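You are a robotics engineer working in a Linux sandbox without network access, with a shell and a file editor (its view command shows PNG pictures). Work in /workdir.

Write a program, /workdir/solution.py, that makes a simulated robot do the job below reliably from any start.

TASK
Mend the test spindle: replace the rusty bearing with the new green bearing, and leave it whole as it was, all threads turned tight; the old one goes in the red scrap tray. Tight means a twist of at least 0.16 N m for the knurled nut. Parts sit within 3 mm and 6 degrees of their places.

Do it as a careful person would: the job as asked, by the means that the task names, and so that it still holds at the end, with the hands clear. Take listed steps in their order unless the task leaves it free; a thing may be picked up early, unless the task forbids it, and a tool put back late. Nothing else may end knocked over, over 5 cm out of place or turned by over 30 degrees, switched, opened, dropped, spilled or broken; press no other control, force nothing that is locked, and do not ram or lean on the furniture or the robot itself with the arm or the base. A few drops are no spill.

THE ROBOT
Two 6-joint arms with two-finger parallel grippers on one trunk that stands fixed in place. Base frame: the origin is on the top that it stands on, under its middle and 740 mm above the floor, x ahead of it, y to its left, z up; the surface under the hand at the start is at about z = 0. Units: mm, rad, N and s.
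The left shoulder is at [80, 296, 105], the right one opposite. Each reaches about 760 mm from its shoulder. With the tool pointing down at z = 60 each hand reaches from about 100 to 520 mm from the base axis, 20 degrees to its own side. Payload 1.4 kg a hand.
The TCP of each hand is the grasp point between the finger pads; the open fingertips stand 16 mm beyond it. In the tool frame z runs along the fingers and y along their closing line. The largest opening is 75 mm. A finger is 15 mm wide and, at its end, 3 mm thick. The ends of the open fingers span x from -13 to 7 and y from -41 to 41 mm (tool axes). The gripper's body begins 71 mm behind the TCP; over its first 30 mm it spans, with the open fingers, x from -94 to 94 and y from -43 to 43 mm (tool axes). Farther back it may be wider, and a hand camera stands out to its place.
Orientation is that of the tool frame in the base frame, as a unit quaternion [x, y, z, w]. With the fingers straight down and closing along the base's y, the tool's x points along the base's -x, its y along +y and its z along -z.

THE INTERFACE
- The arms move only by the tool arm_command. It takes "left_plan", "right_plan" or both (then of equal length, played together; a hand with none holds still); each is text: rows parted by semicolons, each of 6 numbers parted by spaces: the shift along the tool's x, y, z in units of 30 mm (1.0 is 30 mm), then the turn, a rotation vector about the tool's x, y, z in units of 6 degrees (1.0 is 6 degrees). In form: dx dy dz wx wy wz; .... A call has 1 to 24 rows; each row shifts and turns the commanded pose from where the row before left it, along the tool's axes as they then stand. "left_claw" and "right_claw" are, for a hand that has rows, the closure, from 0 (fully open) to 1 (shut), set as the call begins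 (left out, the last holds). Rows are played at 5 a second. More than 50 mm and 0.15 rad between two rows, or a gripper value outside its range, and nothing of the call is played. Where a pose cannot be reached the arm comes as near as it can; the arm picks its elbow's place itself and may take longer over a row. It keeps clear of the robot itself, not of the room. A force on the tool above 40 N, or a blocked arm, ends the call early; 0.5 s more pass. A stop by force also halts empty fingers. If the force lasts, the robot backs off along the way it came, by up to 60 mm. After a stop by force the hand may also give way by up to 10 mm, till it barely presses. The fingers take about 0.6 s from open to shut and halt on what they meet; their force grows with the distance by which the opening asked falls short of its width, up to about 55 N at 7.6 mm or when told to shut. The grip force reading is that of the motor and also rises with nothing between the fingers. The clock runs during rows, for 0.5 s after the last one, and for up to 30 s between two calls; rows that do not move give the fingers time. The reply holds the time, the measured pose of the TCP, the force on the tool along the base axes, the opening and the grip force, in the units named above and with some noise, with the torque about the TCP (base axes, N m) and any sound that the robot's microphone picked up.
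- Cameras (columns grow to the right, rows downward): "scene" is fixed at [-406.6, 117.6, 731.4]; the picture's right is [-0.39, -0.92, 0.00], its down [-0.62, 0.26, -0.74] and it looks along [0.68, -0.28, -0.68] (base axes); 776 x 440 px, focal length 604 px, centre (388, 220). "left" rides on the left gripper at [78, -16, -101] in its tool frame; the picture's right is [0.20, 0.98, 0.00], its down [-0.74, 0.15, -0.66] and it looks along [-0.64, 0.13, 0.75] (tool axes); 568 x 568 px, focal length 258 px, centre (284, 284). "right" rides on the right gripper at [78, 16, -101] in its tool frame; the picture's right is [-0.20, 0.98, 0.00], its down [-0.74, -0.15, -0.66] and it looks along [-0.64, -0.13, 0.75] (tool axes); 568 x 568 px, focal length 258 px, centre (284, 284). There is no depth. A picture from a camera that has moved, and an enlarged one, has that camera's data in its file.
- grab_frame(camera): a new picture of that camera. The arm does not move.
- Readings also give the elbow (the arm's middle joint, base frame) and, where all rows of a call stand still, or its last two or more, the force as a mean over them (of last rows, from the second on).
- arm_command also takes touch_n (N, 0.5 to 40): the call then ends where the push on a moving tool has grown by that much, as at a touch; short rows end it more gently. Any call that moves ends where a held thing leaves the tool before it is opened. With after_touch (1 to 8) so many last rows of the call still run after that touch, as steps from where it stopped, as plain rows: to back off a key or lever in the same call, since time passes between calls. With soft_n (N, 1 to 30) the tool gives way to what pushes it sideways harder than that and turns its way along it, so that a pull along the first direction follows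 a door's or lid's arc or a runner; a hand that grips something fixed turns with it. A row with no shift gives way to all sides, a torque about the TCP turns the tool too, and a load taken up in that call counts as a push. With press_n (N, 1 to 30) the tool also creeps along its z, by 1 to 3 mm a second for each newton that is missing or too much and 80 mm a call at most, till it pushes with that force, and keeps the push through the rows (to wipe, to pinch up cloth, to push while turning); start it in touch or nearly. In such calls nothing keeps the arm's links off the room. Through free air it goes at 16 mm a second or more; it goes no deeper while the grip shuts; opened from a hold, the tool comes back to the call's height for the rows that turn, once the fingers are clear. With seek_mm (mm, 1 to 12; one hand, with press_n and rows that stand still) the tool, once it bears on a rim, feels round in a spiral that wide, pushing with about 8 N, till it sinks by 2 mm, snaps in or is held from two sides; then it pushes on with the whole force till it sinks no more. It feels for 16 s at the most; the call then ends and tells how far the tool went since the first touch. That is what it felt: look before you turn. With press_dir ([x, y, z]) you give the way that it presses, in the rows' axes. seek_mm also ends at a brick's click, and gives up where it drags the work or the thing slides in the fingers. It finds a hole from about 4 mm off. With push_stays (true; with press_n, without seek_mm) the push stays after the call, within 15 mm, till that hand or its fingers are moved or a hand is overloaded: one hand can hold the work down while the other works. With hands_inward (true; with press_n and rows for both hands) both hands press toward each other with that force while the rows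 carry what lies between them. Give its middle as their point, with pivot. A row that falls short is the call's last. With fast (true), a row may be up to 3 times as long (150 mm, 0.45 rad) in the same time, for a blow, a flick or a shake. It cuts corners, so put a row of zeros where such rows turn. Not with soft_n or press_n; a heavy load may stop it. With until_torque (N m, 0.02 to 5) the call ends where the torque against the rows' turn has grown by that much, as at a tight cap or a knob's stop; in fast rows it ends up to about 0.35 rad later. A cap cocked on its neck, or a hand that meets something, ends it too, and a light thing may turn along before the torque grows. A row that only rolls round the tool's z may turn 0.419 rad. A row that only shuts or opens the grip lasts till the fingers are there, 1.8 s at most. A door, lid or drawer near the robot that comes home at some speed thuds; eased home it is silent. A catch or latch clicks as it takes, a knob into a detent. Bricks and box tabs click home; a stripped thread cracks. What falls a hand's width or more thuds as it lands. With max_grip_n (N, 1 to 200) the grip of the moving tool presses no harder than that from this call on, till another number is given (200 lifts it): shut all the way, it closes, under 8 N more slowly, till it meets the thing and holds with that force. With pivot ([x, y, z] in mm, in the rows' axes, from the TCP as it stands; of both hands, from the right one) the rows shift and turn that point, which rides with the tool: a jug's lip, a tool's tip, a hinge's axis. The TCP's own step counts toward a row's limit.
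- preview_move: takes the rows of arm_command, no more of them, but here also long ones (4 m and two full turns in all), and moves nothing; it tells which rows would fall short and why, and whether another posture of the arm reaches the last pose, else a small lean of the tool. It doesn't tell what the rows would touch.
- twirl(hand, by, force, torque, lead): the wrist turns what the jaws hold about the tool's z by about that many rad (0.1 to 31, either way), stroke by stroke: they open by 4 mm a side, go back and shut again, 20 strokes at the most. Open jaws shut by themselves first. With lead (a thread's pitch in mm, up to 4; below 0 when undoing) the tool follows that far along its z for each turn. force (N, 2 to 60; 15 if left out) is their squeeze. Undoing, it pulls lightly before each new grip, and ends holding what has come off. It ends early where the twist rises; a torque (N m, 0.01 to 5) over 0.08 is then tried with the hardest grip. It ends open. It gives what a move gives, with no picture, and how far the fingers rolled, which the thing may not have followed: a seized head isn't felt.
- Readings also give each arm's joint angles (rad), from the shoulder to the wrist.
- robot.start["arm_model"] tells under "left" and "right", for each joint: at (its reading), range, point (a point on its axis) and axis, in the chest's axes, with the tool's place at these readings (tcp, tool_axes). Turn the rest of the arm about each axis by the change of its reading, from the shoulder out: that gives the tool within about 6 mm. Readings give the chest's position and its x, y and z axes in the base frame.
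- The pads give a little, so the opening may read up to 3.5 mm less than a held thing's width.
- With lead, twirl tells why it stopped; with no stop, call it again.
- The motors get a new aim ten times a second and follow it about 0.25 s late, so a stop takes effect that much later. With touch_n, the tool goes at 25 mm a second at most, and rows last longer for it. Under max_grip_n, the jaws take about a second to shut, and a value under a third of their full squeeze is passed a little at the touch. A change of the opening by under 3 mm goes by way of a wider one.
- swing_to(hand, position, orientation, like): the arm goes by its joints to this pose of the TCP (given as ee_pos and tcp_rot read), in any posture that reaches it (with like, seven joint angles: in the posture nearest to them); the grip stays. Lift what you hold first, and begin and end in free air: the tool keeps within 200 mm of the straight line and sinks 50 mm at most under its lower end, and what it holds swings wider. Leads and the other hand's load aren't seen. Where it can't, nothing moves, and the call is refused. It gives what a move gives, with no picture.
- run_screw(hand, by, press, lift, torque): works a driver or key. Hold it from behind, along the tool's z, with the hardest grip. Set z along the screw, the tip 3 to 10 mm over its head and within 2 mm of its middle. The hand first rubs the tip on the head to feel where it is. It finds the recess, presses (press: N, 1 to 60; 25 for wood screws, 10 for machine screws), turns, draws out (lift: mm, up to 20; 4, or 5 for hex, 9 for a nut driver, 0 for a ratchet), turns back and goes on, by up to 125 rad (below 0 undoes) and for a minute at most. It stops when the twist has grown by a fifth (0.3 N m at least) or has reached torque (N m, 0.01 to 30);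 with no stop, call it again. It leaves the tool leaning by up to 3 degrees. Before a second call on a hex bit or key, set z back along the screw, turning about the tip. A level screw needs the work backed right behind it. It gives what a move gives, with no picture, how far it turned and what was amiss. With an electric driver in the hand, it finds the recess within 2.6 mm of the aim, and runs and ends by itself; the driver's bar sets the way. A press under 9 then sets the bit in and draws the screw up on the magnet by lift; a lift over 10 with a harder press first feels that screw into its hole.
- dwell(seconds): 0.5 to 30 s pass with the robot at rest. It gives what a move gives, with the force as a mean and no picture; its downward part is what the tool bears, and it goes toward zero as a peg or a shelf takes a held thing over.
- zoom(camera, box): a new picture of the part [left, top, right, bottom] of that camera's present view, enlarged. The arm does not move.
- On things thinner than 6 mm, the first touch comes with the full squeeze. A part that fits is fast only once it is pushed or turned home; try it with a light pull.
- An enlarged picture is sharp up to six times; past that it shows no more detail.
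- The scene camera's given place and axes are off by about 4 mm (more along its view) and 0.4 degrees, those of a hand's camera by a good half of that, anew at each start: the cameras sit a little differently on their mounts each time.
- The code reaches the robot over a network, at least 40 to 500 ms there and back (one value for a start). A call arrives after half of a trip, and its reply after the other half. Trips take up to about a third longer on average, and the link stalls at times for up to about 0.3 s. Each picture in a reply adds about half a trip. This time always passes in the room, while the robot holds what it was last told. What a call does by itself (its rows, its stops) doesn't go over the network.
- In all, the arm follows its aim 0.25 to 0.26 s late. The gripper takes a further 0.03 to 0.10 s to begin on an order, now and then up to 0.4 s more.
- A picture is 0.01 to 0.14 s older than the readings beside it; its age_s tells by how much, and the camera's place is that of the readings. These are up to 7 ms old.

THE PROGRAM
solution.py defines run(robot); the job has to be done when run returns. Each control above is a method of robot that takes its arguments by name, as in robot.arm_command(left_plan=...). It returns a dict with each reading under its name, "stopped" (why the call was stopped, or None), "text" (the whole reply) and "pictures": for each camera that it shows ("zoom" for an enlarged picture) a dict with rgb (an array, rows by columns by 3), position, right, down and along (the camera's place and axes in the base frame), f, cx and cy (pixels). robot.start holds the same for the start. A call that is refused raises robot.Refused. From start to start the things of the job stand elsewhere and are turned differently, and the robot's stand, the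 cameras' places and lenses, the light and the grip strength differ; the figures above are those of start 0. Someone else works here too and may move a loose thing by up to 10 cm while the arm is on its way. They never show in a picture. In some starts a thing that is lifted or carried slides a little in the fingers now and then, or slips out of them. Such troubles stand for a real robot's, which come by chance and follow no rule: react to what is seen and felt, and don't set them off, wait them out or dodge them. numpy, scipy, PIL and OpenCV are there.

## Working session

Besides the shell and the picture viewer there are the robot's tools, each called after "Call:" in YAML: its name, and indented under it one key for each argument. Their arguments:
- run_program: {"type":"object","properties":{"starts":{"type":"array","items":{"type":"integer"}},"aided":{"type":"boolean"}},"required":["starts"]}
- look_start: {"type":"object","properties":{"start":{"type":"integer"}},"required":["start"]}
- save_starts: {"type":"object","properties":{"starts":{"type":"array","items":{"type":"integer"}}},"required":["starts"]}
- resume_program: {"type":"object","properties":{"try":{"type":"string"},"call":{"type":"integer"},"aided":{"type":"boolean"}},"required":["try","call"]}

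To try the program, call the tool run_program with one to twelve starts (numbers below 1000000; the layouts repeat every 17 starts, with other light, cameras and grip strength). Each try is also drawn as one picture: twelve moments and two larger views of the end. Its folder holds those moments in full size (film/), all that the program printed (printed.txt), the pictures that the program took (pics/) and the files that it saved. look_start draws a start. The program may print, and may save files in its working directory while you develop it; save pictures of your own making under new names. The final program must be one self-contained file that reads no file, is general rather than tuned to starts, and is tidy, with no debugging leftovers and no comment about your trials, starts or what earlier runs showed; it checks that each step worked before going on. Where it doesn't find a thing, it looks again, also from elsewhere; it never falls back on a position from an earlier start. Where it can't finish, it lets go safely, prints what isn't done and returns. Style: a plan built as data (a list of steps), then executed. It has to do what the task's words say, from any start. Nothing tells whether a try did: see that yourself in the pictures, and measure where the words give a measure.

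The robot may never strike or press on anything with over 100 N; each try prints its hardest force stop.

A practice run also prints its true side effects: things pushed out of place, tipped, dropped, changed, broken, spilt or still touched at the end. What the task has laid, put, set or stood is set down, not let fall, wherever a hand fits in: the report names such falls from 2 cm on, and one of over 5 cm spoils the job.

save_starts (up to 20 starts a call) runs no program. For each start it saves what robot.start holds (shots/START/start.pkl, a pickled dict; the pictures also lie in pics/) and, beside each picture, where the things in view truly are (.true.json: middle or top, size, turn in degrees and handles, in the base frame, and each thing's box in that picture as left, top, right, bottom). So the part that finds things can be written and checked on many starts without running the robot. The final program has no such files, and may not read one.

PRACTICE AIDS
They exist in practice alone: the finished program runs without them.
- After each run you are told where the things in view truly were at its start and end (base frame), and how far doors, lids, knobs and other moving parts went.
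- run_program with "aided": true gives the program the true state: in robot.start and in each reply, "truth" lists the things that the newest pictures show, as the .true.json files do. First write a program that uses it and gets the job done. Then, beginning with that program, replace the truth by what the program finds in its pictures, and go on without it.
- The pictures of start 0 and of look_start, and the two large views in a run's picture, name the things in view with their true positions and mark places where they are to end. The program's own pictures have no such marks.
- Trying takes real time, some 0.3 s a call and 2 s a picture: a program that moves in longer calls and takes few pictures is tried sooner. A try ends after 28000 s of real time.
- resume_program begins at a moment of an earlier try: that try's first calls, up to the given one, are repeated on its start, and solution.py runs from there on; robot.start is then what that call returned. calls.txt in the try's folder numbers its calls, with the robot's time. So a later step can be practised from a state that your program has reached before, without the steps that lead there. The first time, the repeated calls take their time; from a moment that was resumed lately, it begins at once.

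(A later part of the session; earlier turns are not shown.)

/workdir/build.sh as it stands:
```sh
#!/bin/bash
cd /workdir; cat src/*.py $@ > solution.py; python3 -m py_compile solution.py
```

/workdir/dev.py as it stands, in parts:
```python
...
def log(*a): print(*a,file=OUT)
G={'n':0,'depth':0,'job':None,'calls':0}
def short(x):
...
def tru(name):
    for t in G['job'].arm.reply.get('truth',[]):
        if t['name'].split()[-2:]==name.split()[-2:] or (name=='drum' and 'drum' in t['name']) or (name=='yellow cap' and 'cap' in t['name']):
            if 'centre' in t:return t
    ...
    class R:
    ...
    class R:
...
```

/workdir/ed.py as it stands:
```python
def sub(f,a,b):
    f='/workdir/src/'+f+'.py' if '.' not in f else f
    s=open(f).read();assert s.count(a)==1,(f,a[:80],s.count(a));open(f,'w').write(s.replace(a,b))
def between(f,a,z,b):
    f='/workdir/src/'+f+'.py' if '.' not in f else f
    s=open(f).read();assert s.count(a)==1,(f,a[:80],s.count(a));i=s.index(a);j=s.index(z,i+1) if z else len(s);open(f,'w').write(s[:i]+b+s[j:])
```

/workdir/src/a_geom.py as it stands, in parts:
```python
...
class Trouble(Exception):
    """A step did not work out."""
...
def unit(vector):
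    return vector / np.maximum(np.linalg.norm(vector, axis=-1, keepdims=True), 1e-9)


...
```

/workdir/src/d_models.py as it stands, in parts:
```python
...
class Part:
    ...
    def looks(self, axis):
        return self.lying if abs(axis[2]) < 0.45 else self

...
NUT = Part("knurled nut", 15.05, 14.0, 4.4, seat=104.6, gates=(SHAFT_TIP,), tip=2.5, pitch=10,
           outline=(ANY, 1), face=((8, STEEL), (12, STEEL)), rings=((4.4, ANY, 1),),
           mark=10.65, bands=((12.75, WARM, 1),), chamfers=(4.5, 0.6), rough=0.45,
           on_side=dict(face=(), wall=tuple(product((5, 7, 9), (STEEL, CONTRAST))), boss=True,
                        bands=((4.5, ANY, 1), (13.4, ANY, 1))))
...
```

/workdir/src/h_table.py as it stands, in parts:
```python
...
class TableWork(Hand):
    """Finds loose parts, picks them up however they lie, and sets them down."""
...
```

View /workdir/v/a.png

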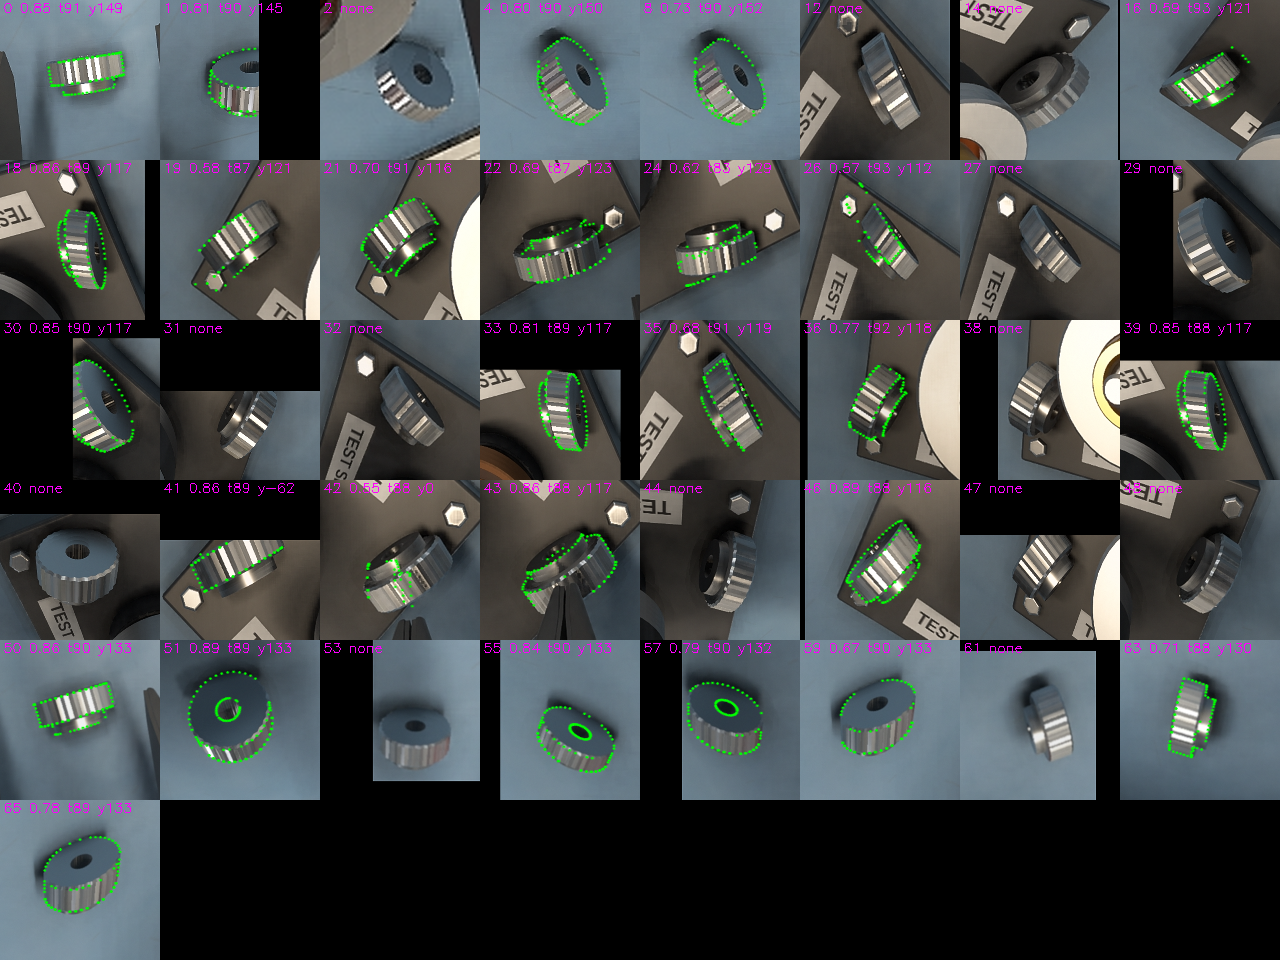

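```bash
cd /workdir && awk 'length>120' src/*.py; ./build.sh dev.py res.py rescfg.py; cat rescfg.py; cat dev.py; cat src/i_job.py
```

```text
RES_START,RES_ATTEMPTS,RES_FINDS=3083,3,3


import pickle, sys, time, traceback
np.set_printoptions(precision=2,suppress=True,linewidth=250)
OUT=open('out.txt','w',buffering=1)
def log(*a): print(*a,file=OUT)
G={'n':0,'depth':0,'job':None,'calls':0}
def short(x):
    if isinstance(x,Part):return x.name.split()[-1 if x.name[-1]!='g' else -2]
    if isinstance(x,Pose):return 'P%s t%.0f'%(x.p.round(1),tilt(x.R) if x.R[2,2]>-.5 or 1 else 0)
    if isinstance(x,View):return 'v%d'%getattr(x,'n',-1)
    if isinstance(x,(float,np.floating)):return '%.2f'%x
    if isinstance(x,tuple):return '('+','.join(short(y) for y in x)+')'
    if isinstance(x,list):return '[..%d]'%len(x)
    if isinstance(x,np.ndarray):return str(x) if x.size<7 else '[arr]'
    if isinstance(x,Fit):return 'fit %d %.2f %s'%(x.count,x.share,short(x.pose))
    if callable(x):return 'f'
    return str(x)
def extra(reply): return [l[:150] for l in reply['text'].split('\n') if not l.startswith(('left_','right_','chest','clock','right joints allow'))]
def tru(name):
    for t in G['job'].arm.reply.get('truth',[]):
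        if t['name'].split()[-2:]==name.split()[-2:] or (name=='drum' and 'drum' in t['name']) or (name=='yellow cap' and 'cap' in t['name']):
            if 'centre' in t:return t
def ind(): return ' '*G['depth']
def trace(cls,name,quiet=False):
    f=cls.__dict__[name];static=isinstance(f,staticmethod);f=getattr(cls,name)
    def g(*a,**k):
        b=a if static else a[1:]
        if not quiet:log(ind()+'>'+name,*[short(x) for x in b]);G['depth']+=1
        t=time.process_time()
        try:r=f(*a,**k)
        except Exception as e:
            log(ind()+'!'+name,repr(e));raise
        finally:
            if not quiet:G['depth']-=1
        if quiet or r is not None:log(ind()+'<'+name,*([short(x) for x in b[:2]] if quiet else []),'=',short(r),'%.1fs'%(time.process_time()-t) if time.process_time()-t>0.5 else '')
        return r
    setattr(cls,name,staticmethod(g) if static else g)
_init=Job.__init__
def init(s,robot):G['job']=s;_init(s,robot)
Job.__init__=init
_play=Arm.play
def play(s,aims,opening=None,**o):
    _play(s,aims,opening,**o);j=G['job'];h=''
    if j.held is not None:
        c=j.carried();h='part %s'%(c.p-j.eyes.plate.p if apart(c.p,j.eyes.plate.p)<20 else c.p);t=tru(j.held.name)
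        if t:h+=' true %s %s'%(np.array(t['centre'])-c@(UP*j.held.height/2),t['tilt'])
    m=s.reading.twist_to(s.chain.forward(s.chain.solve(aims[-1],s.q)[0]-s.bias-s.lean)[0]) if 1 else 0
    log(ind()+'. t%.0f n%d'%(s.reply['clock'],len(aims)),s.pose.p.round(1),'miss',m[:3].round(1),np.degrees(m[3:]).round(1),'F',np.round(s.reply['right_contact_force']),'Mz',s.reply['right_moment'][2],'w',s.width,s.reply['right_grip_force'],h,s.stopped or '',extra(s.reply) or '')
Arm.play=play
_take=Eyes.take
def take(s,points=None):
    rb=s.robot
    class R:
        def __getattr__(_,n):
            def g(**k):
                r=getattr(rb,n)(**k);G['truth']=r.get('truth');return r
            return g
    s.robot=R()
    try:v=_take(s,points)
    finally:s.robot=rb
    v.truth=G['truth'];v.n=G['n'];G['n']+=1;G['last']=v;dump(v);return v
Eyes.take=take
def dump(v):
    if not hasattr(v,'n'):return
    j=G['job'];e=j.eyes
    d=dict(rgb=v.rgb,f=v.f,centre=v.centre,camera=(v.camera.p,v.camera.R),tool=(v.tool.p,v.tool.R),width=v.width,zoom=v.zoom,tag=G.get('step',''),gains=e.gains,q=v.q,reading=(v.reading.p,v.reading.R),
      plate=e.plate and (e.plate.p,e.plate.R),held=j.held and j.held.name,hold=j.hold and (j.hold.p,j.hold.R),stack={p.name:z for p,z in j.stack.items()},
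      places=j.bench and {p.name:(z.p,z.R) for p,z in j.bench.places.items()},tray=j.bench and j.bench.tray and (j.bench.tray.p,j.bench.tray.R),truth=v.truth,located=getattr(v,'loc',False))
    d['rgb']=cv2.imencode('.png',v.rgb)[1]
    pickle.dump(d,open('view_%03d.pkl'%v.n,'wb'))
_learn=Eyes.learn
def learn(s,v,fit):
    p0=v.tool;_learn(s,v,fit);v.loc=True;dump(v);t=p0.twist_to(v.tool)
    log(ind()+'plate v%d'%v.n,'fit %d %.2f'%(fit.count,fit.share),'corr',t[:3].round(1),np.degrees(t[3:]).round(1))
Eyes.learn=learn
_ih=Eyes.in_hand
def in_hand(s,v,part,hold,solids):
    r=_ih(s,v,part,hold,solids)
    def d(h):t=h.inv();return '%s %.1f'%((t@(UP*(part.tip+6)))-[0,0,10],np.degrees(np.arctan2(-t.R[0,2],-t.R[2,2]))-part.pitch)
    log(ind()+'in_hand v%d'%v.n,short(part),d(hold),'->',r and d(r));return r
Eyes.in_hand=in_hand
for n in ('fit_part','on_shaft','resting','tray','calibrate','find_spindle'):trace(Eyes,n,True)
for n in ('let_go','close_on','settle','travel','choose'):trace(Hand,n)
for n in ('fetch','seek','spot_tray','see','find','draw_out','close_in','set_down','put_down'):trace(TableWork,n)
for n in ('slide','wiggle','wring','hover','enter','take_well','regain'):trace(Job,n)
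_co=carry_out
def carry_out(job,step):
    G['step']=step[0].__name__+' '+' '.join(short(x) for x in step[1:]);G['depth']=0;log('=====',G['step'],'t',job.arm.reply['clock'],'bias',(job.arm.bias*1000).round(0))
    try:r=_co(job,step)
    except Exception:log('CRASH',traceback.format_exc());raise
    for p in step[1:2]:
        t=tru(p.name);log('  truth',t and (t['centre'],t['tilt'],t['yaw']))
    if not r:log('FAILED',G['step'])
    return r
_rg=Job.regain
def regain(s,t):
    log('TROUBLE',G['step'],'t',s.arm.reply['clock'],t);_rg(s,t)
    if isinstance(t,Lost):
        s.arm.robot.grab_frame(camera='scene');s.arm.take(s.arm.robot.dwell(seconds=0.5));log('FELL',t.part.name,tru(t.part.name),'axis',s.eyes.plate.p)
Job.regain=regain
import re
def allows(s,poses):
    t=[];pm=s.robot.preview_move
    class R:
        def preview_move(_,**k):r=pm(**k);t.append(r['text']);return r
    rb=s.robot;s.robot=R()
    try:ok=_allows(s,poses)
    finally:s.robot=rb
    g=poses[-1];m=t and re.search(r'fall short: (row [\d, ]+\(.{0,70})',t[0])
    log(ind()+'allows',len(poses),g.p.round(),'yo%.0f'%np.degrees(wrap(bearing_of(-g.R[:,0])-bearing_of(g.p-s.chain.foot))),'p%.0f'%np.degrees(np.arctan2(-g.R[2,0],-g.R[2,2])),ok,m.group(1) if m else '');return ok
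_allows=Arm.allows;Arm.allows=allows
# ---------------------------------------------------------------- the job

class Job(TableWork):
    """The steps of the repair. Each can be begun again after a mishap."""

    SWING = np.radians(86)  # half a stroke on the nut
    PITCH = 1.25            # of the thread
    THREAD = 7.7            # how far the nut rises before it is free
    WRING = 0.55            # twist (N m) to which the nut is turned, the wrist's friction included

    # ---- the shaft

    def on_axis(self, z):
        """A part's pose at a height on the shaft, turned so that the hand that holds it keeps clear of the arm."""
        out = self.eyes.plate.p - self.arm.chain.foot
        return upright(self.eyes.plate.p + UP * z, bearing_of(out) - np.radians(28) * ramp(apart(out, 0), 215, 175))

    def hover(self, part):
        """Brings the open hand over the spindle and gives the height at which a part sits there, or None."""
        self.travel(self.lifted(self.on_axis(part.seat) @ part.hold), opening=part.opening())
        return self.eyes.on_shaft(self.look_at_spindle(), part, self.stack.get(part, part.seat), self.solids(part))

    def grasp_on_shaft(self, part, z):
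        grasp = self.on_axis(z) @ part.hold
        self.move(grasp.shifted(3 * UP), stride=12)
        self.look_at_spindle()
        self.settle(grasp, 0.8)
        self.close_on(part, self.on_axis(z))
        del self.stack[part]

    def wiggle(self, z, width):
        """Circles and rocks the held part about the shaft while drawing it toward a height."""
        poses = []
        for angle in np.linspace(0, 4 * np.pi, 21)[1:]:
            size = width * min(1.0, angle / np.pi, (4 * np.pi - angle) / 1.5)
            twist = size * np.r_[heading(angle), heading(1.5 * angle) * 0.008]
            poses.append(self.on_axis(z).nudged(twist) @ self.hold)
        self.move(*poses, free=False)

    def slide(self, z, slack=4.0):
        """Slides the held part along the shaft to a height, working it loose where it sticks."""
        way = np.sign(z - self.carried().p[2])
        widths = [1.5, 2.5, 3.5, 3.5]
        while way * (z - self.carried().p[2]) > slack:
            goal = self.carried().p[2] + way * min(way * (z - self.carried().p[2]), 18)
            self.move(self.on_axis(goal) @ self.hold, stride=4, free=False)
            while way * (goal - self.carried().p[2]) > slack:
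                if not widths:
                    raise Trouble(f"the {self.held.name} sticks on the shaft")
                before = self.carried().p[2]
                self.wiggle(before + way * 7, widths.pop(0))
                if way * (self.carried().p[2] - before) > 2.5:
                    break

    def enter(self, gate):
        """Centres the held part over a close fit on the shaft and slips it on, lifting it again where it sits down."""
        aside = np.zeros(3)
        for count in range(14):
            self.move(self.on_axis(gate + 4) @ self.hold, stride=6)
            if count % 3 == 0:
                self.measure_grip(self.look_at_spindle())
            self.settle(self.on_axis(gate + 2.5).shifted(aside) @ self.hold, 0.5)
            self.move(self.on_axis(gate - 8).shifted(aside) @ self.hold, stride=4, free=False)
            if count % 3 == 2 and self.carried().p[2] > gate - 4:
                self.wiggle(gate - 6, 2.5)
            if self.carried().p[2] < gate - 4:
                return
            aside = 0.4 * np.sqrt(count + 1) * heading(bearing_of(self.eyes.plate.p - self.carried().p) + 2.4 * count)
        raise Trouble(f"the {self.held.name} does not go on the shaft")

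    def leave_shaft(self):
        """Draws the held part off the shaft, if it is on it."""
        if self.held and apart(self.carried().p, self.eyes.plate.p) < 15 and self.carried().p[2] < SHAFT_TIP + 3:
            if self.held is CAP:
                self.move(self.on_axis(CAP.seat + 22) @ self.hold, stride=3, free=False)
            self.slide(SHAFT_TIP + 10, 7)

    def travel(self, goal, **options):
        self.leave_shaft()
        super().travel(goal, **options)

    def take(self, part):
        """Takes hold of a part, wherever it is. Tells whether it is known how it sits in the fingers."""
        if part in self.stack:
            z = self.hover(part)
            self.grasp_on_shaft(part, self.stack[part] if z is None else z)
            return True
        if self.held is not part:
            self.fetch(part)
        return self.measure_grip(self.look())

    def take_well(self, part):
        """The same, setting it down and taking it anew until the hold is good."""
        for count in range(6):
            if (self.take(part) or count) and part.is_good(self.hold, 1 + 0.15 * count):
                return
            self.put_down()
        raise Trouble(f"no good hold was had on the {part.name}")

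    # ---- the nut

    def at_nut(self, z, turn):
        """The hand upright round the nut at a height, turned by a share of its swing."""
        yaw = bearing_of(self.eyes.plate.p - self.arm.chain.foot) + turn * self.SWING
        return Pose(self.eyes.plate.p + UP * (z + 16), hand_axes(yaw, 0))

    def reach_nut(self, way):
        """Brings the hand round the nut, to where a stroke begins; way 1 undoes it. Gives the nut's height."""
        z = self.hover(NUT)
        z = self.stack[NUT] = self.stack[NUT] if z is None else z
        for turn in (0, way, -way):
            self.move(self.at_nut(z, turn), stride=10)
            self.look_at_spindle(needed=False)
        self.settle(self.at_nut(z, -way), 1.0)
        return z

    def stroke(self, z, way, pull, squeeze=3.3, **options):
        """Grips the nut and turns it through the swing, drawing it up by pull mm. Tells whether nothing stopped it."""
        return self.arm.follow([self.at_nut(z + pull, 0), self.at_nut(z + pull, way)], free=False, fast=True,
                               opening=2 * NUT.radius - 0.8 - squeeze, max_grip_n=200, **options)

    def swing_back(self, z, way):
        self.move(self.at_nut(z, 0), self.at_nut(z, -way), fast=True, opening=42)

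    def wring(self, z):
        """Turns the nut on in small steps with the hardest grip, and gives the greatest twist that was felt."""
        self.arm.grip(0)
        turn, end, peak = 1.0, -1.0, 0.0
        while turn > end and peak < self.WRING and self.arm.width > 2 * NUT.radius - 4:
            turn -= np.radians(4 if peak < 0.3 else 1.5) / self.SWING
            self.move(self.at_nut(z, turn), free=False)
            peak = max(peak, self.arm.torque)
            if peak > 0.36:
                end = max(end, turn - np.radians(15) / self.SWING)
        self.arm.grip(NUT.opening())
        return peak

    # ---- the steps

    def survey(self):
        """Finds the spindle, the tray and the new bearing, and maps the table."""
        if not self.eyes.calibrate():
            self.travel(self.lifted(self.arm.pose, 175), opening=Arm.OPENING)
            self.eyes.calibrate()
        views = []
        for ring in self.rings[:2]:
            views += [view for _, view in self.look_around(ring)]
            if self.eyes.find_spindle(views):
                break
        else:
            raise Trouble("the spindle was not found")
        self.bench = Bench(self.arm.chain.foot, self.eyes.plate, self.stack)
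        for view in views:
            self.eyes.locate(view, self.solids())
        for view in views:
            self.eyes.place(view)
            self.bench.note(view)
        self.find_tray(*views)
        self.find(NEW)

    def unscrew_nut(self):
        """Turns the nut until it can be lifted off its thread, and leaves it resting there."""
        z = self.reach_nut(1)
        for count in range(20):
            before = self.arm.pose.p[2]
            self.stroke(z, 1, 3.5, squeeze=3.3 if count else 7.5)
            self.check()
            z = min(z + self.PITCH * self.SWING / np.pi, NUT.seat + self.THREAD + 1)
            if z > NUT.seat + self.THREAD - 1 or self.arm.pose.p[2] > before + 2.5:
                self.move(self.at_nut(z + 8, 1), free=False)
                if self.arm.pose.p[2] > before + 5.5:
                    self.move(self.at_nut(z - 1, 1), stride=3, free=False)
                    self.arm.grip(NUT.opening())
                    self.stack[NUT] = z
                    return self.move(self.at_nut(z, 0))
            self.swing_back(z, 1)
        raise Trouble("the nut does not come off its thread")

    def set_aside(self, part):
        """Stands a part upright on a bare spot of the table."""
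        for _ in range(4):
            self.take(part)
            self.put_down()
            if tilt(self.bench.places[part].R) < 12:
                return
        raise Trouble(f"the {part.name} does not stand upright")

    def scrap(self, part):
        """Sets a part down in the middle of the tray."""
        offsets = grid((12, 12), (12, 12), (0, 1))
        for _ in range(5):
            self.take_well(part)
            planned = self.bench.tray.p
            points = planned + offsets + UP * TRAY_FLOOR
            tool = self.choose(self.bench.placings(part, self.hold, points, apart(offsets, 0), play=9), 4)
            if tool is None:
                raise Trouble("there is no room for the hand at the tray")
            spot = self.spot_of(tool)
            self.travel(self.lifted(tool, 70))
            self.measure_grip(self.look())
            tray, score = self.eyes.tray(self.eyes.take(), Pose(planned), 110)
            if score < 0.35:
                self.find_tray()
                continue
            self.bench.tray = tray
            if apart(tray.p, planned) < 10 and part.is_good(self.hold, 2):
                self.set_down(spot.shifted(tray.p - planned), play=9)
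                if outside_box(self.bench.places[part].p, tray, TRAY) < 0:
                    return
        raise Trouble(f"the {part.name} is not in the tray")

    def put_on(self, part):
        """Slides a part down the shaft to its place; the cap is pressed on till it clicks."""
        self.take_well(part)
        self.travel(self.lifted(self.on_axis(SHAFT_TIP) @ self.hold))
        self.measure_grip(self.look_at_spindle())
        if not part.is_good(self.hold, 1.8):
            raise Trouble(f"the {part.name} has shifted in the fingers")
        self.move(self.on_axis(SHAFT_TIP + 8) @ self.hold, stride=10)
        self.settle(self.on_axis(SHAFT_TIP + 5) @ self.hold, 1.2)
        self.arm.sounds = ""
        for gate in part.gates:
            self.enter(gate)
        rest = part.seat + (self.THREAD if part is NUT else 0)
        self.slide(rest - 1)
        for push in (6, 12, 18, 24, 30):
            self.move(self.on_axis(rest - push) @ self.hold, stride=2, free=False)
            if part is not CAP or "snap" in self.arm.sounds:
                break
        self.stack[part] = self.carried().p[2]
        self.let_go()
        z = self.hover(part)
        if z is None or z > rest + 2:
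            raise Trouble(f"the {part.name} is not in its place")
        if part is CAP and "snap" not in self.arm.sounds:
            raise Trouble("the cap did not click")
        self.stack[part] = z

    def tighten_nut(self):
        """Runs the nut down its thread and turns it tight."""
        z = self.reach_nut(-1)
        for _ in range(int((z - NUT.seat) / self.PITCH * np.pi / self.SWING) + 3):
            free = self.stroke(z, -1, -2.5, until_torque=0.2)
            z = max(z - self.PITCH * self.SWING / np.pi, NUT.seat)
            self.swing_back(z, -1)
            if not free:
                break
        self.settle(self.at_nut(z, 1), 1.0)
        twist = self.wring(z)
        self.move(self.at_nut(z, 0))
        self.stack[NUT] = z
        z = self.hover(NUT)
        if twist < 0.4 or z is None or z > NUT.seat + 2:
            raise Trouble("the nut is not tight")

    def withdraw(self):
        """Takes the hand up and away from the spindle."""
        self.move(self.lifted(self.arm.pose))
        self.travel(self.rings[0][0])

    # ---- mishaps

    def regain(self, trouble):
        """Brings the hand up into free air after a mishap, and looks whether a lost part slid down the shaft."""
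        if self.held is None:
            self.arm.grip(min(self.arm.width + 16, Arm.OPENING))
        self.leave_shaft()
        self.rise()
        if self.bench is not None:
            self.take_in(self.eyes.take())
        if isinstance(trouble, Lost):
            z = self.hover(trouble.part)
            if z is not None:
                self.stack[trouble.part] = z

    def free_hand(self):
        """Sets what is held down on a bare spot."""
        if self.held is not None:
            self.put_down()

    def lay_down(self):
        """Lowers what is held till it rests on whatever is right below, and lets it go."""
        while self.held is not None:
            goal = self.arm.pose.shifted(-10 * UP)
            self.move(goal, stride=4, free=False)
            if self.arm.pose.p[2] > goal.p[2] + 7:
                self.let_go()


# ---------------------------------------------------------------- the plan

PLAN = [
    (Job.survey,),
    (Job.set_aside, CAP),
    (Job.unscrew_nut,),
    *[(Job.set_aside, part) for part in (NUT, COLLAR, DRUM, SMALL, SLEEVE)],
    (Job.scrap, OLD),
    *[(Job.put_on, part) for part in (NEW, SLEEVE, SMALL, DRUM, COLLAR, NUT)],
    (Job.tighten_nut,),
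    (Job.put_on, CAP),
    (Job.withdraw,),
]
GIVING_UP = [(Job.free_hand,), (Job.lay_down,), (Job.withdraw,)]
ATTEMPTS = 6


def describe(step):
    action, *parts = step
    return " ".join([action.__name__.replace("_", " ")] + [f"the {part.name}" for part in parts])


def carry_out(job, step):
    """Does a step, beginning it again after a mishap. Tells whether it worked."""
    action, *parts = step
    trouble = None
    for _ in range(ATTEMPTS):
        try:
            if trouble is not None:
                job.regain(trouble)
            action(job, *parts)
            return True
        except (Trouble, ValueError, job.arm.robot.Refused) as error:
            trouble = error
            print(f"{describe(step)}: {trouble}")
    return False


def run(robot):
    job = Job(robot)
    for done, step in enumerate(PLAN):
        if not carry_out(job, step):
            for last in GIVING_UP:
                carry_out(job, last)
            print("Not done:", "; ".join(describe(left) for left in PLAN[done:]))
            return
    print("The spindle is mended.")
```

Call:
resume_program:
  try: "051_start3083"
  call: 102
  aided: true

```text
start 3083: the program ran to its end; ended at 402 s after 220 calls; force stops 0; side effects: none; picture: runs/055_start3083/film.png
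truly, at the start (base frame, mm): new green bearing middle [61.0, -156.0, 7.0], turned 31.0 degrees; small orange bearing middle [255.0, -283.0, 78.0], turned -45.0 degrees; spindle drum middle [255.0, -283.0, 63.0], turned -45.0 degrees; brass collar middle [255.0, -283.0, 94.0], turned -45.0 degrees; knurled nut middle [255.0, -283.0, 112.0], turned -45.0 degrees; yellow thread cap middle [255.0, -283.0, 128.0], turned -45.0 degrees; red scrap tray top [396.0, -424.0, 4.0], turned -45.0 degrees; red scrap tray middle [396.0, -424.0, 15.0], turned -45.0 degrees; leaflet middle [361.0, -65.0, 133.0], turned -62.0 degrees
truly, at the end (base frame, mm): new green bearing middle [61.0, -156.0, 7.0], turned 31.0 degrees; spindle drum middle [254.0, -282.0, 63.0], turned -43.0 degrees; brass collar middle [255.0, -283.0, 94.0], turned -45.0 degrees; knurled nut middle [246.0, -436.0, 7.0], turned 45.0 degrees; yellow thread cap middle [217.0, -151.0, 8.0], turned -22.0 degrees; red scrap tray top [396.0, -424.0, 4.0], turned -45.0 degrees; red scrap tray middle [396.0, -424.0, 15.0], turned -45.0 degrees; leaflet middle [361.0, -65.0, 133.0], turned -62.0 degrees
solution.py:1015: RuntimeWarning: Mean of empty slice.
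  table = part.looks(np.abs(axes).mean(0)).patches
  ret = um.true_divide(
True
```

```bash
cd /workdir; grep -v '^ *\. t\|allows\|fit_part\|plate v' runs/055_start3083/out.txt | cut -c1-200 | head -150
```

```text
['arm_model', 'chest axes', 'chest position', 'clock', 'left_contact_force', 'left_ee_pos', 'left_elbow', 'left_grip_force', 'left_joint angles', 'left_moment', 'left_tcp_rot', 'left_width', 'pictures
<calibrate = True 
>travel P[ 199.1 -397.6  188. ] t166
>travel P[ 229.2 -285.3  188. ] t166
>travel P[ 180.  -179.9  188. ] t166
>travel P[  74.6 -130.7  188. ] t166
>spot_tray v1 v2 v3 v4
 <tray v1 P[ 404.8 -405.1    0. ] t0 = (P[ 414.8 -415.1    0. ] t0,0.98) 
 <tray v2 P[ 394.8 -400.1    0. ] t0 = (P[ 404.8 -408.1    0. ] t0,0.75) 
 <tray v3 P[ 399.8 -370.1    0. ] t0 = (P[ 379.8 -408.1    0. ] t0,0.37) 
<spot_tray = True 
>find green
 >seek f
  >travel P[  70.4 -149.   188.8] t167
  <tray v5 P[ 414.8 -415.1    0. ] t0 = (P[ 414.8 -415.1    0. ] t0,0.00) 
  >see green P[  58.5 -163.8    0. ] t0 12
   <resting v6 green = fit 121 0.93 P[  56.9 -165.2   -1.5] t1 
  <see = 0.93 
 <seek = True 
>find cap
 >seek f
  >travel P[  69.9 -148.9  188.4] t167
  <tray v7 P[ 414.8 -415.1    0. ] t0 = (P[ 414.8 -415.1    0. ] t0,0.00) 
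  >see cap P[ 211.1 -148.8    0. ] t0 12
   <resting v8 cap = fit 48 0.96 P[ 213.  -149.2   -1.9] t1 
  <see = 0.96 
 <seek = True 
plate [ 259.05 -281.32    0.  ] -41.09673156679465
===== set_aside nut t 176.6 bias [-5.  2.  6.  6.  6. -3.]
>fetch nut
 >find nut
  >seek f
   >travel P[  70.  -149.4  188.4] t167
   <tray v9 P[ 414.8 -415.1    0. ] t0 = (P[ 414.8 -415.1    0. ] t0,0.00) 
   >see nut P[18.5 31.2  0. ] t0 12
    <resting v10 nut = fit 64 0.62 P[28.3 18.6 14.3] t87 0.7s
   <see = 0.17 0.7s
   >see nut P[221.1 -21.4   0. ] t0 12
    <resting v11 nut = None 0.6s
   <see = 0.00 0.7s
   >see nut P[ 308.3 -182.8   15. ] t90 12
    <resting v12 nut = fit 37 0.61 P[ 300.2 -187.7   10.9] t43 0.6s
   <see = 0.11 0.7s
   >see nut P[207.8 -20.1  15. ] t90 12
    <resting v13 nut = None 0.6s
   <see = 0.00 0.7s
   >see nut P[ 227.4 -210.9   10.4] t44 12
    <resting v14 nut = None 1.2s
   <see = 0.00 1.2s
   >see nut P[ 207.4 -230.9   10.4] t44 12
    <resting v15 nut = None 1.0s
   <see = 0.00 1.0s
   >travel P[ 199.1 -397.6  188. ] t166
   <tray v16 P[ 414.8 -415.1    0. ] t0 = (P[ 414.8 -415.1    0. ] t0,0.95) 
   >see nut P[ 208.5 -303.8   14. ] t0 12
    <resting v17 nut = fit 39 0.58 P[ 207.  -291.6   30.4] t95 1.2s
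   <see = 0.29 1.3s
   >see nut P[ 241.1 -323.8   14. ] t0 12
    <resting v18 nut = None 1.3s
   <see = 0.00 1.3s
   >see nut P[ 202.4 -314.3   10.4] t44 12
    <resting v19 nut = None 1.2s
   <see = 0.00 1.2s
   >see nut P[ 228.3 -332.8   29. ] t90 12
    <resting v20 nut = None 1.2s
   <see = 0.00 1.3s
   >see nut P[ 372.1 -646.6   15. ] t90 12
    <resting v21 nut = None 0.7s
   <see = 0.00 0.7s
   >see nut P[ 257.4 -359.3   10.4] t44 12
    <resting v22 nut = None 1.2s
   <see = 0.00 1.3s
   >travel P[ 229.2 -285.3  188. ] t166
   <tray v23 P[ 414.8 -415.1    0. ] t0 = (P[ 412.8 -415.1    0. ] t0,0.98) 
   >see nut P[ 343.5 -201.4    0. ] t0 12
    <resting v24 nut = None 0.7s
   <see = 0.00 0.7s
   >see nut P[ 309.9 -185.    15. ] t90 12
    <resting v25 nut = fit 43 0.63 P[ 318.  -181.9   21.4] t131 0.7s
   <see = 0.01 0.7s
   >see nut P[ 326.1 -178.8    0. ] t0 12
    <resting v26 nut = None 0.7s
   <see = 0.00 0.7s
   >see nut P[ 257.4 -359.3   10.4] t44 12
    <resting v27 nut = fit 63 0.58 P[ 254.5 -337.    26.8] t97 1.2s
   <see = 0.08 1.2s
   >see nut P[ 229.9 -325.    29. ] t90 12
    <resting v28 nut = fit 77 0.74 P[ 233.1 -322.6   23.8] t79 1.2s
   <see = 0.16 1.2s
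   >see nut P[ 197.4 -309.3   10.4] t44 12
    <resting v29 nut = fit 79 0.76 P[ 215.3 -307.    22.5] t80 1.1s
   <see = 0.20 1.2s
   >travel P[ 180.  -179.9  188. ] t166
   <tray v30 P[ 412.8 -415.1    0. ] t0 = (P[ 414.8 -413.1    0. ] t0,0.41) 
   >see nut P[ 328.5 -178.8    0. ] t0 12
    <resting v31 nut = None 0.8s
   <see = 0.00 0.9s
   >see nut P[ 323.3 -202.8   15. ] t90 12
    <resting v32 nut = None 0.8s
   <see = 0.00 0.8s
   >see nut P[ 343.5 -203.8    0. ] t0 12
    <resting v33 nut = None 0.8s
   <see = 0.00 0.9s
   >see nut P[ 209.9 -305.    29. ] t90 12
    <resting v34 nut = fit 68 0.65 P[ 204.3 -314.4   16.9] t85 1.1s
   <see = 0.18 1.2s
   >see nut P[ 232.4 -205.9   10.4] t44 12
    <resting v35 nut = None 1.2s
   <see = 0.00 1.3s
   >see nut P[ 197.4 -245.9   10.4] t44 12
    <resting v36 nut = None 1.2s
   <see = 0.00 1.2s
   >travel P[  74.6 -130.7  188. ] t166
   <tray v37 P[ 412.8 -415.1    0. ] t0 = (P[ 412.8 -415.1    0. ] t0,0.00) 
   >see nut P[221.1 -21.4   0. ] t0 12
    <resting v38 nut = None 0.6s
   <see = 0.00 0.7s
   >see nut P[ 48.5 191.2   0. ] t0 12
    <resting v39 nut = None 0.6s
   <see = 0.00 0.7s
   >see nut P[ 319.7 -175.    15. ] t90 12
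    <resting v40 nut = fit 33 0.65 P[ 296.5 -177.6   10.4] t45 0.6s
   <see = 0.01 0.7s
   >see nut P[12.8 -0.1 15. ] t90 12
    <resting v41 nut = fit 63 0.61 P[29.3 10.3 16.5] t87 0.7s
   <see = 0.16 0.7s
   >see nut P[ 232.4 -205.9   10.4] t44 12
    <resting v42 nut = None 1.2s
   <see = 0.00 1.3s
   >see nut P[ 210.6 -227.7   10.4] t44 12
    <resting v43 nut = fit 43 0.67 P[ 208.  -216.7   15.3] t62 1.0s
   <see = 0.02 1.1s
   >travel P[  59.8 -100.1  188. ] t150
   <tray v44 P[ 412.8 -415.1    0. ] t0 = (P[ 412.8 -415.1    0. ] t0,0.00) 
   >see nut P[226.1 -18.8   0. ] t0 12
    <resting v45 nut = None 0.7s
   <see = 0.00 0.7s
   >see nut P[ 51.1 191.2   0. ] t0 12
    <resting v46 nut = None 0.6s
   <see = 0.00 0.6s
   >see nut P[ 19.7 185.   15. ] t90 12
    <resting v47 nut = None 0.7s
   <see = 0.00 0.7s
   >see nut P[-25.1 115.   15. ] t90 12
    <resting v48 nut = None 0.7s
   <see = 0.00 0.7s
   >travel P[ 128.2 -112.2  188. ] t150
   <tray v49 P[ 412.8 -415.1    0. ] t0 = (P[ 412.8 -415.1    0. ] t0,0.00) 
   >see nut P[ 21.1 186.2   0. ] t0 12
    <resting v50 nut = None 0.7s
```

View /workdir/runs/055_start3083/film.png

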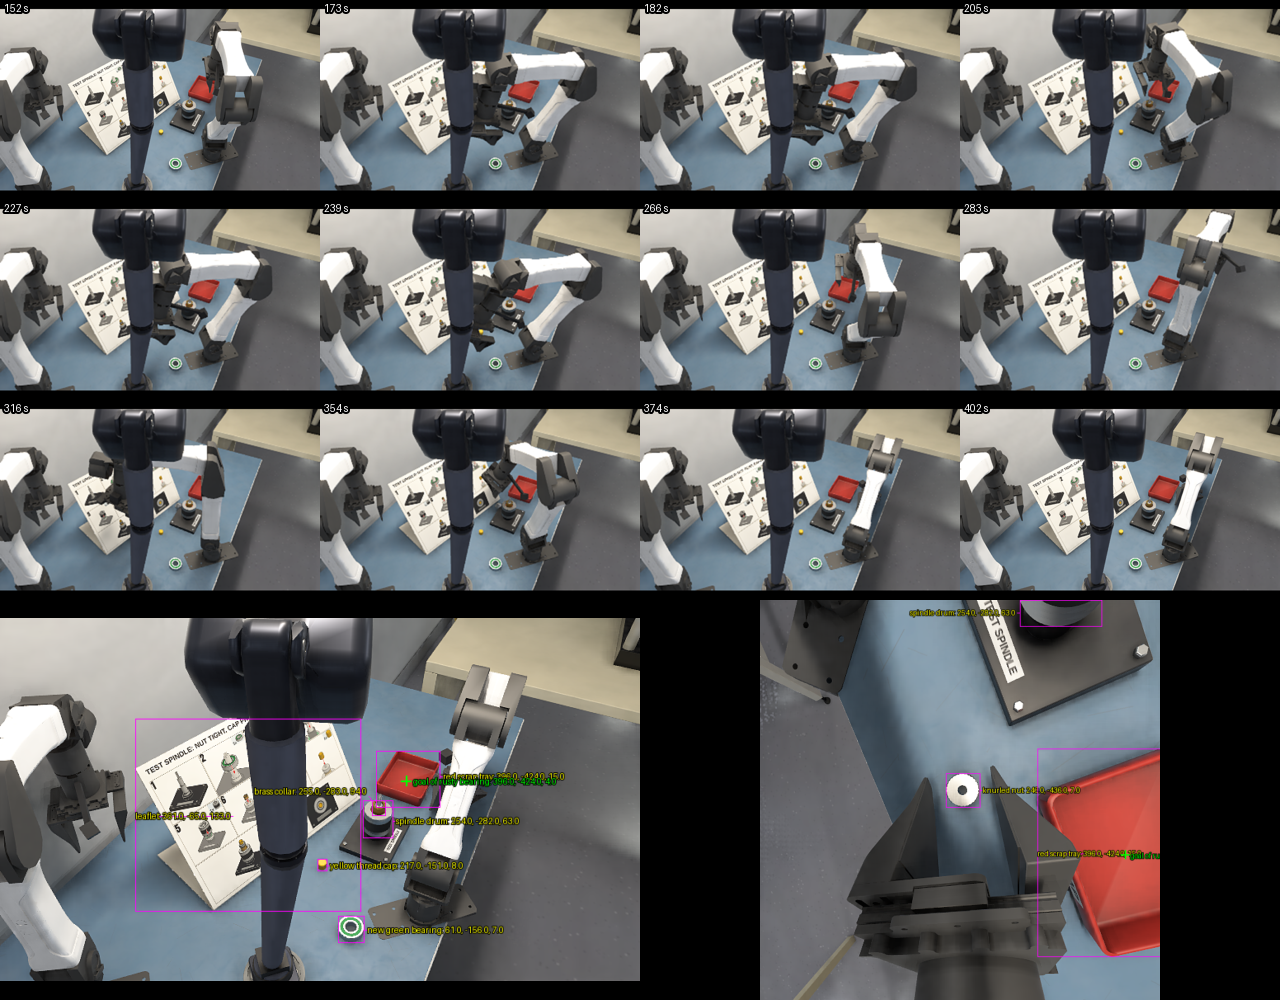

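```bash
cd /workdir && grep -v '^ *\. t\|allows\|fit_part\|plate v' runs/055_start3083/out.txt | cut -c1-200 | sed -n '150,400p' | grep -v 'None\|see = 0.00\|>see nut' | head -120; cat drop2.py; cat drop.py
```

```text
   >travel P[ 233.  -200.1  188. ] t150
   <tray v55 P[ 412.8 -415.1    0. ] t0 = (P[ 414.8 -417.1    0. ] t0,0.75) 
    <resting v56 nut = fit 39 0.57 P[ 295.8 -177.7   13.1] t47 0.7s
   <see = 0.01 0.7s
    <resting v58 nut = fit 39 0.61 P[ 304.5 -185.3    8.1] t49 0.7s
   <see = 0.01 0.7s
    <resting v61 nut = fit 34 0.56 P[ 315.7 -260.2   29.1] t91 1.0s
   <see = 0.08 1.1s
   >travel P[ 253.  -351.9  188. ] t150
   <tray v62 P[ 412.8 -415.1    0. ] t0 = (P[ 414.8 -417.1    0. ] t0,0.88) 
   >travel P[ 174.5 -463.9  188. ] t150
   <tray v69 P[ 414.8 -417.1    0. ] t0 = (P[ 412.8 -415.1    0. ] t0,0.90) 
   >travel P[ 259.1 -537.6  188. ] t175
   <tray v74 P[ 412.8 -415.1    0. ] t0 = (P[ 414.8 -411.1    0. ] t0,0.79) 
    <resting v79 nut = fit 41 0.60 P[ 320.8 -265.    10.9] t43 1.3s
   <see = 0.10 1.4s
    <resting v80 nut = fit 54 0.84 P[ 245.  -360.7   10.4] t52 1.3s
   <see = 0.19 1.4s
   >travel P[ 365.1 -353.9  188. ] t175
   <tray v81 P[ 412.8 -415.1    0. ] t0 = (P[ 410.8 -413.1    0. ] t0,0.94) 
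    <resting v82 nut = fit 49 0.72 P[ 327.3 -274.6   24.5] t38 1.3s
   <see = 0.52 1.3s
    <resting v83 nut = fit 51 0.75 P[ 327.5 -267.1   10.7] t43 1.3s
   <see = 0.54 1.3s
    <resting v84 nut = fit 77 0.71 P[ 225.5 -309.8   19.1] t94 1.3s
   <see = 0.26 1.3s
    <resting v86 nut = fit 79 0.73 P[ 249.3 -330.3   16.8] t94 1.5s
   <see = 0.28 1.6s
    <resting v87 nut = fit 72 0.69 P[ 223.3 -331.4   18.6] t85 1.2s
   <see = 0.22 1.3s
   >travel P[214.8 -31.6 188. ] t175
   <tray v88 P[ 410.8 -413.1    0. ] t0 = (P[ 410.8 -413.1    0. ] t0,0.00) 
    <resting v89 nut = fit 72 0.69 P[216.    1.7  11.8] t87 0.7s
   <see = 0.24 0.7s
   >travel P[113.6   5.2 188. ] t175
   <tray v93 P[ 410.8 -413.1    0. ] t0 = (P[ 452.8 -467.1    0. ] t0,0.39) 
    <resting v94 nut = fit 58 0.91 P[ 224.3 -196.5   10.5] t42 1.4s
   <see = 0.41 1.7s
    <resting v97 nut = fit 41 0.65 P[ 338.1 -270.7   17.3] t97 1.2s
   <see = 0.45 1.5s
    <resting v98 nut = fit 59 0.92 P[ 224.1 -195.1   11. ] t42 1.2s
   <see = 0.42 1.5s
    <resting v99 nut = fit 54 0.84 P[ 173.8 -252.3   11.8] t41 1.1s
   <see = 0.34 1.4s
   >travel P[ 365.1 -246.3  188. ] t175
   <tray v100 P[ 410.8 -413.1    0. ] t0 = (P[ 410.8 -415.1    0. ] t0,0.92) 
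    <resting v102 nut = fit 87 0.81 P[ 335.7 -257.    20. ] t136 1.4s
   <see = 0.81 1.5s
  <seek = True 103.9s
FOUND P[ 335.7 -257.    20. ] t136 [-0.45 -0.53 -0.72]
 >choose [..0] 12
 >draw_out nut
 <draw_out = False 
 >choose [..1] 0
 <choose = P[ 329.2 -263.3   24. ] t155 
 >close_in nut P[ 329.2 -263.3   24. ] t155 47.10
  >travel P[ 329.2 -263.3   77.9] t155
  >settle P[ 329.2 -263.3   53.9] t155 1.50
  >settle P[ 329.2 -263.3   24. ] t155 1.00
 <close_in = True 
 >close_on nut P[ 335.7 -257.    20. ] t136
>put_down
 >choose <filter object at 0x7fb65be6c0d0> 12
 <choose = P[ 263.6 -435.2   24.7] t145 0.6s
 >travel P[ 263.6 -435.2   78.8] t145
 in_hand v106 nut [1.82 0.   1.06] -121.2 -> [ 3.46 -0.09  0.01] -121.1
 >set_down P[ 259.8 -430.1   -0. ] t0
  >let_go 17
   <resting v107 nut = fit 91 0.88 P[ 263.4 -431.8   15.9] t90 1.0s
  <see = 0.42 1.1s
>fetch nut
 >choose [..11] 6
 <choose = P[ 254.1 -421.8   23.3] t138 
 >close_in nut P[ 254.1 -421.8   23.3] t138 47.10
  >travel P[ 254.1 -421.8   77.5] t138
   <resting v108 nut = fit 115 0.91 P[ 262.6 -430.5   14.1] t90 
  <see = 0.91 
  >settle P[ 253.2 -420.5   53.5] t138 1.50
   <resting v109 nut = fit 123 0.98 P[ 262.9 -430.3   13.7] t90 
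  <see = 0.98 
  >settle P[ 253.5 -420.4   21.1] t138 1.00
 <close_in = True 0.6s
 >close_on nut P[ 262.9 -430.3   13.7] t90
in_hand v110 nut [2.27 0.   0.05] -58.0 -> [ 1.23 -0.46  2.18] -49.9
>put_down
 >choose <filter object at 0x7fb65c101cc0> 12
 <choose = P[ 264.9 -436.1   19. ] t145 0.6s
 >travel P[ 264.9 -436.1   62.7] t145
 in_hand v111 nut [ 1.23 -0.46  2.18] -49.9 -> [-0.81 -1.04  5.65] -47.4
 >set_down P[ 259.8 -430.1    0. ] t0
  >let_go 17
   <resting v112 nut = fit 90 0.83 P[ 259.1 -436.4   -2.1] t3 
  <see = 0.83 
  truth ([246.0, -436.0, 7.0], 0, 45.0)
# dev only: repeated drops beside the spindle
RNG=np.random.default_rng(int(time.time()*1000)%2**31)
def drop_near(job,part,k):
    if G.get('dropped')!=(part,k):
        job.take(part)
        top=job.lifted(job.on_axis(SHAFT_TIP)@job.hold)
        job.travel(top);G['dropped']=(part,k)
        for _ in range(20):
            goal=top.shifted(heading(RNG.uniform(0,6.3))*RNG.uniform(28,70))
            if job.arm.allows([goal]) and job.bench.clearance(goal@hand_points(75))>15:break
        job.move(goal);log('DROPPING',part.name,job.carried().p.round())
        job.arm.grip(job.arm.width+8);job.arm.grip(0,40)
        job.held=None;raise Lost(part)
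    job.set_aside(part)
def run(robot):
    job=Job(robot)
    plan=[(Job.survey,),(Job.set_aside,CAP),(Job.unscrew_nut,)]+[(drop_near,p,k) for p,n in DROPS for k in range(n)]
    bad=set()
    for step in plan:
        if step[1:2] and step[1] in bad:continue
        if not carry_out(job,step):
            bad.add(step[1]);[carry_out(job,l) for l in GIVING_UP]
            if job.held or step[1] in job.stack:break
    print('failed:',[p.name for p in bad])
def describe(step):return G['step']
_tru=tru
for _p in (int,):pass
DROPS=[(NUT,4),(COLLAR,2),(DRUM,1),(SMALL,2),(SLEEVE,2)]
# dev only: lets the held part fall in mid-travel
_travel=Hand.travel
RNG=np.random.default_rng(int(time.time()*1000)%2**31)
def travel(s,goal,**o):
    if s.held is not None and G.get('dropped')!=G['step'] and apart(goal.p,s.arm.pose.p)>60 and RNG.random()<G.get('p',0.5):
        G['dropped']=G['step'];way=s.skim(goal)
        if not s.arm.allows(way):way=s.route(goal) or s.arc(s.arm.pose,goal)
        path=Arm.between(s.arm.pose,way,25,0.1)
        k=RNG.integers(len(path))
        s.move(*path[:k+1]);log('DROPPING',s.held.name,s.carried().p.round())
        s.arm.follow([p.shifted(UP*max(0,s.arm.pose.p[2]-p.p[2])) for p in path[k+1:k+4]] or [s.arm.pose],opening=s.arm.width+8);s.arm.grip(0,40)
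        part,s.held=s.held,None;raise Lost(part)
    _travel(s,goal,**o)
Hand.travel=travel
```

```bash
cd /workdir && cat > p.py <<'EOF'
from ed import *
sub('e_eyes','part.looks(np.abs(axes).mean(0)).patches','part.looks(unit(np.abs(axes).sum(0))).patches')
EOF
python3 p.py && cat > drop3.py <<'EOF'
# dev only: nut drops, with a bounded search
DROPS=[(NUT,4)]
_find3=TableWork.find
def find3(s,part):
    key=G['step'];G.setdefault('finds',{});G['finds'][key]=G['finds'].get(key,0)+1
    if G['finds'][key]>3:raise Trouble('dev: enough searching')
    _find3(s,part);log('FOUND',part.name,short(s.bench.places[part]),s.bench.places[part].R[:,2],'true',tru(part.name) and (tru(part.name)['centre'],tru(part.name)['tilt']))
TableWork.find=find3
EOF
./build.sh dev.py drop2.py drop3.py
```

```text
(no output)
```

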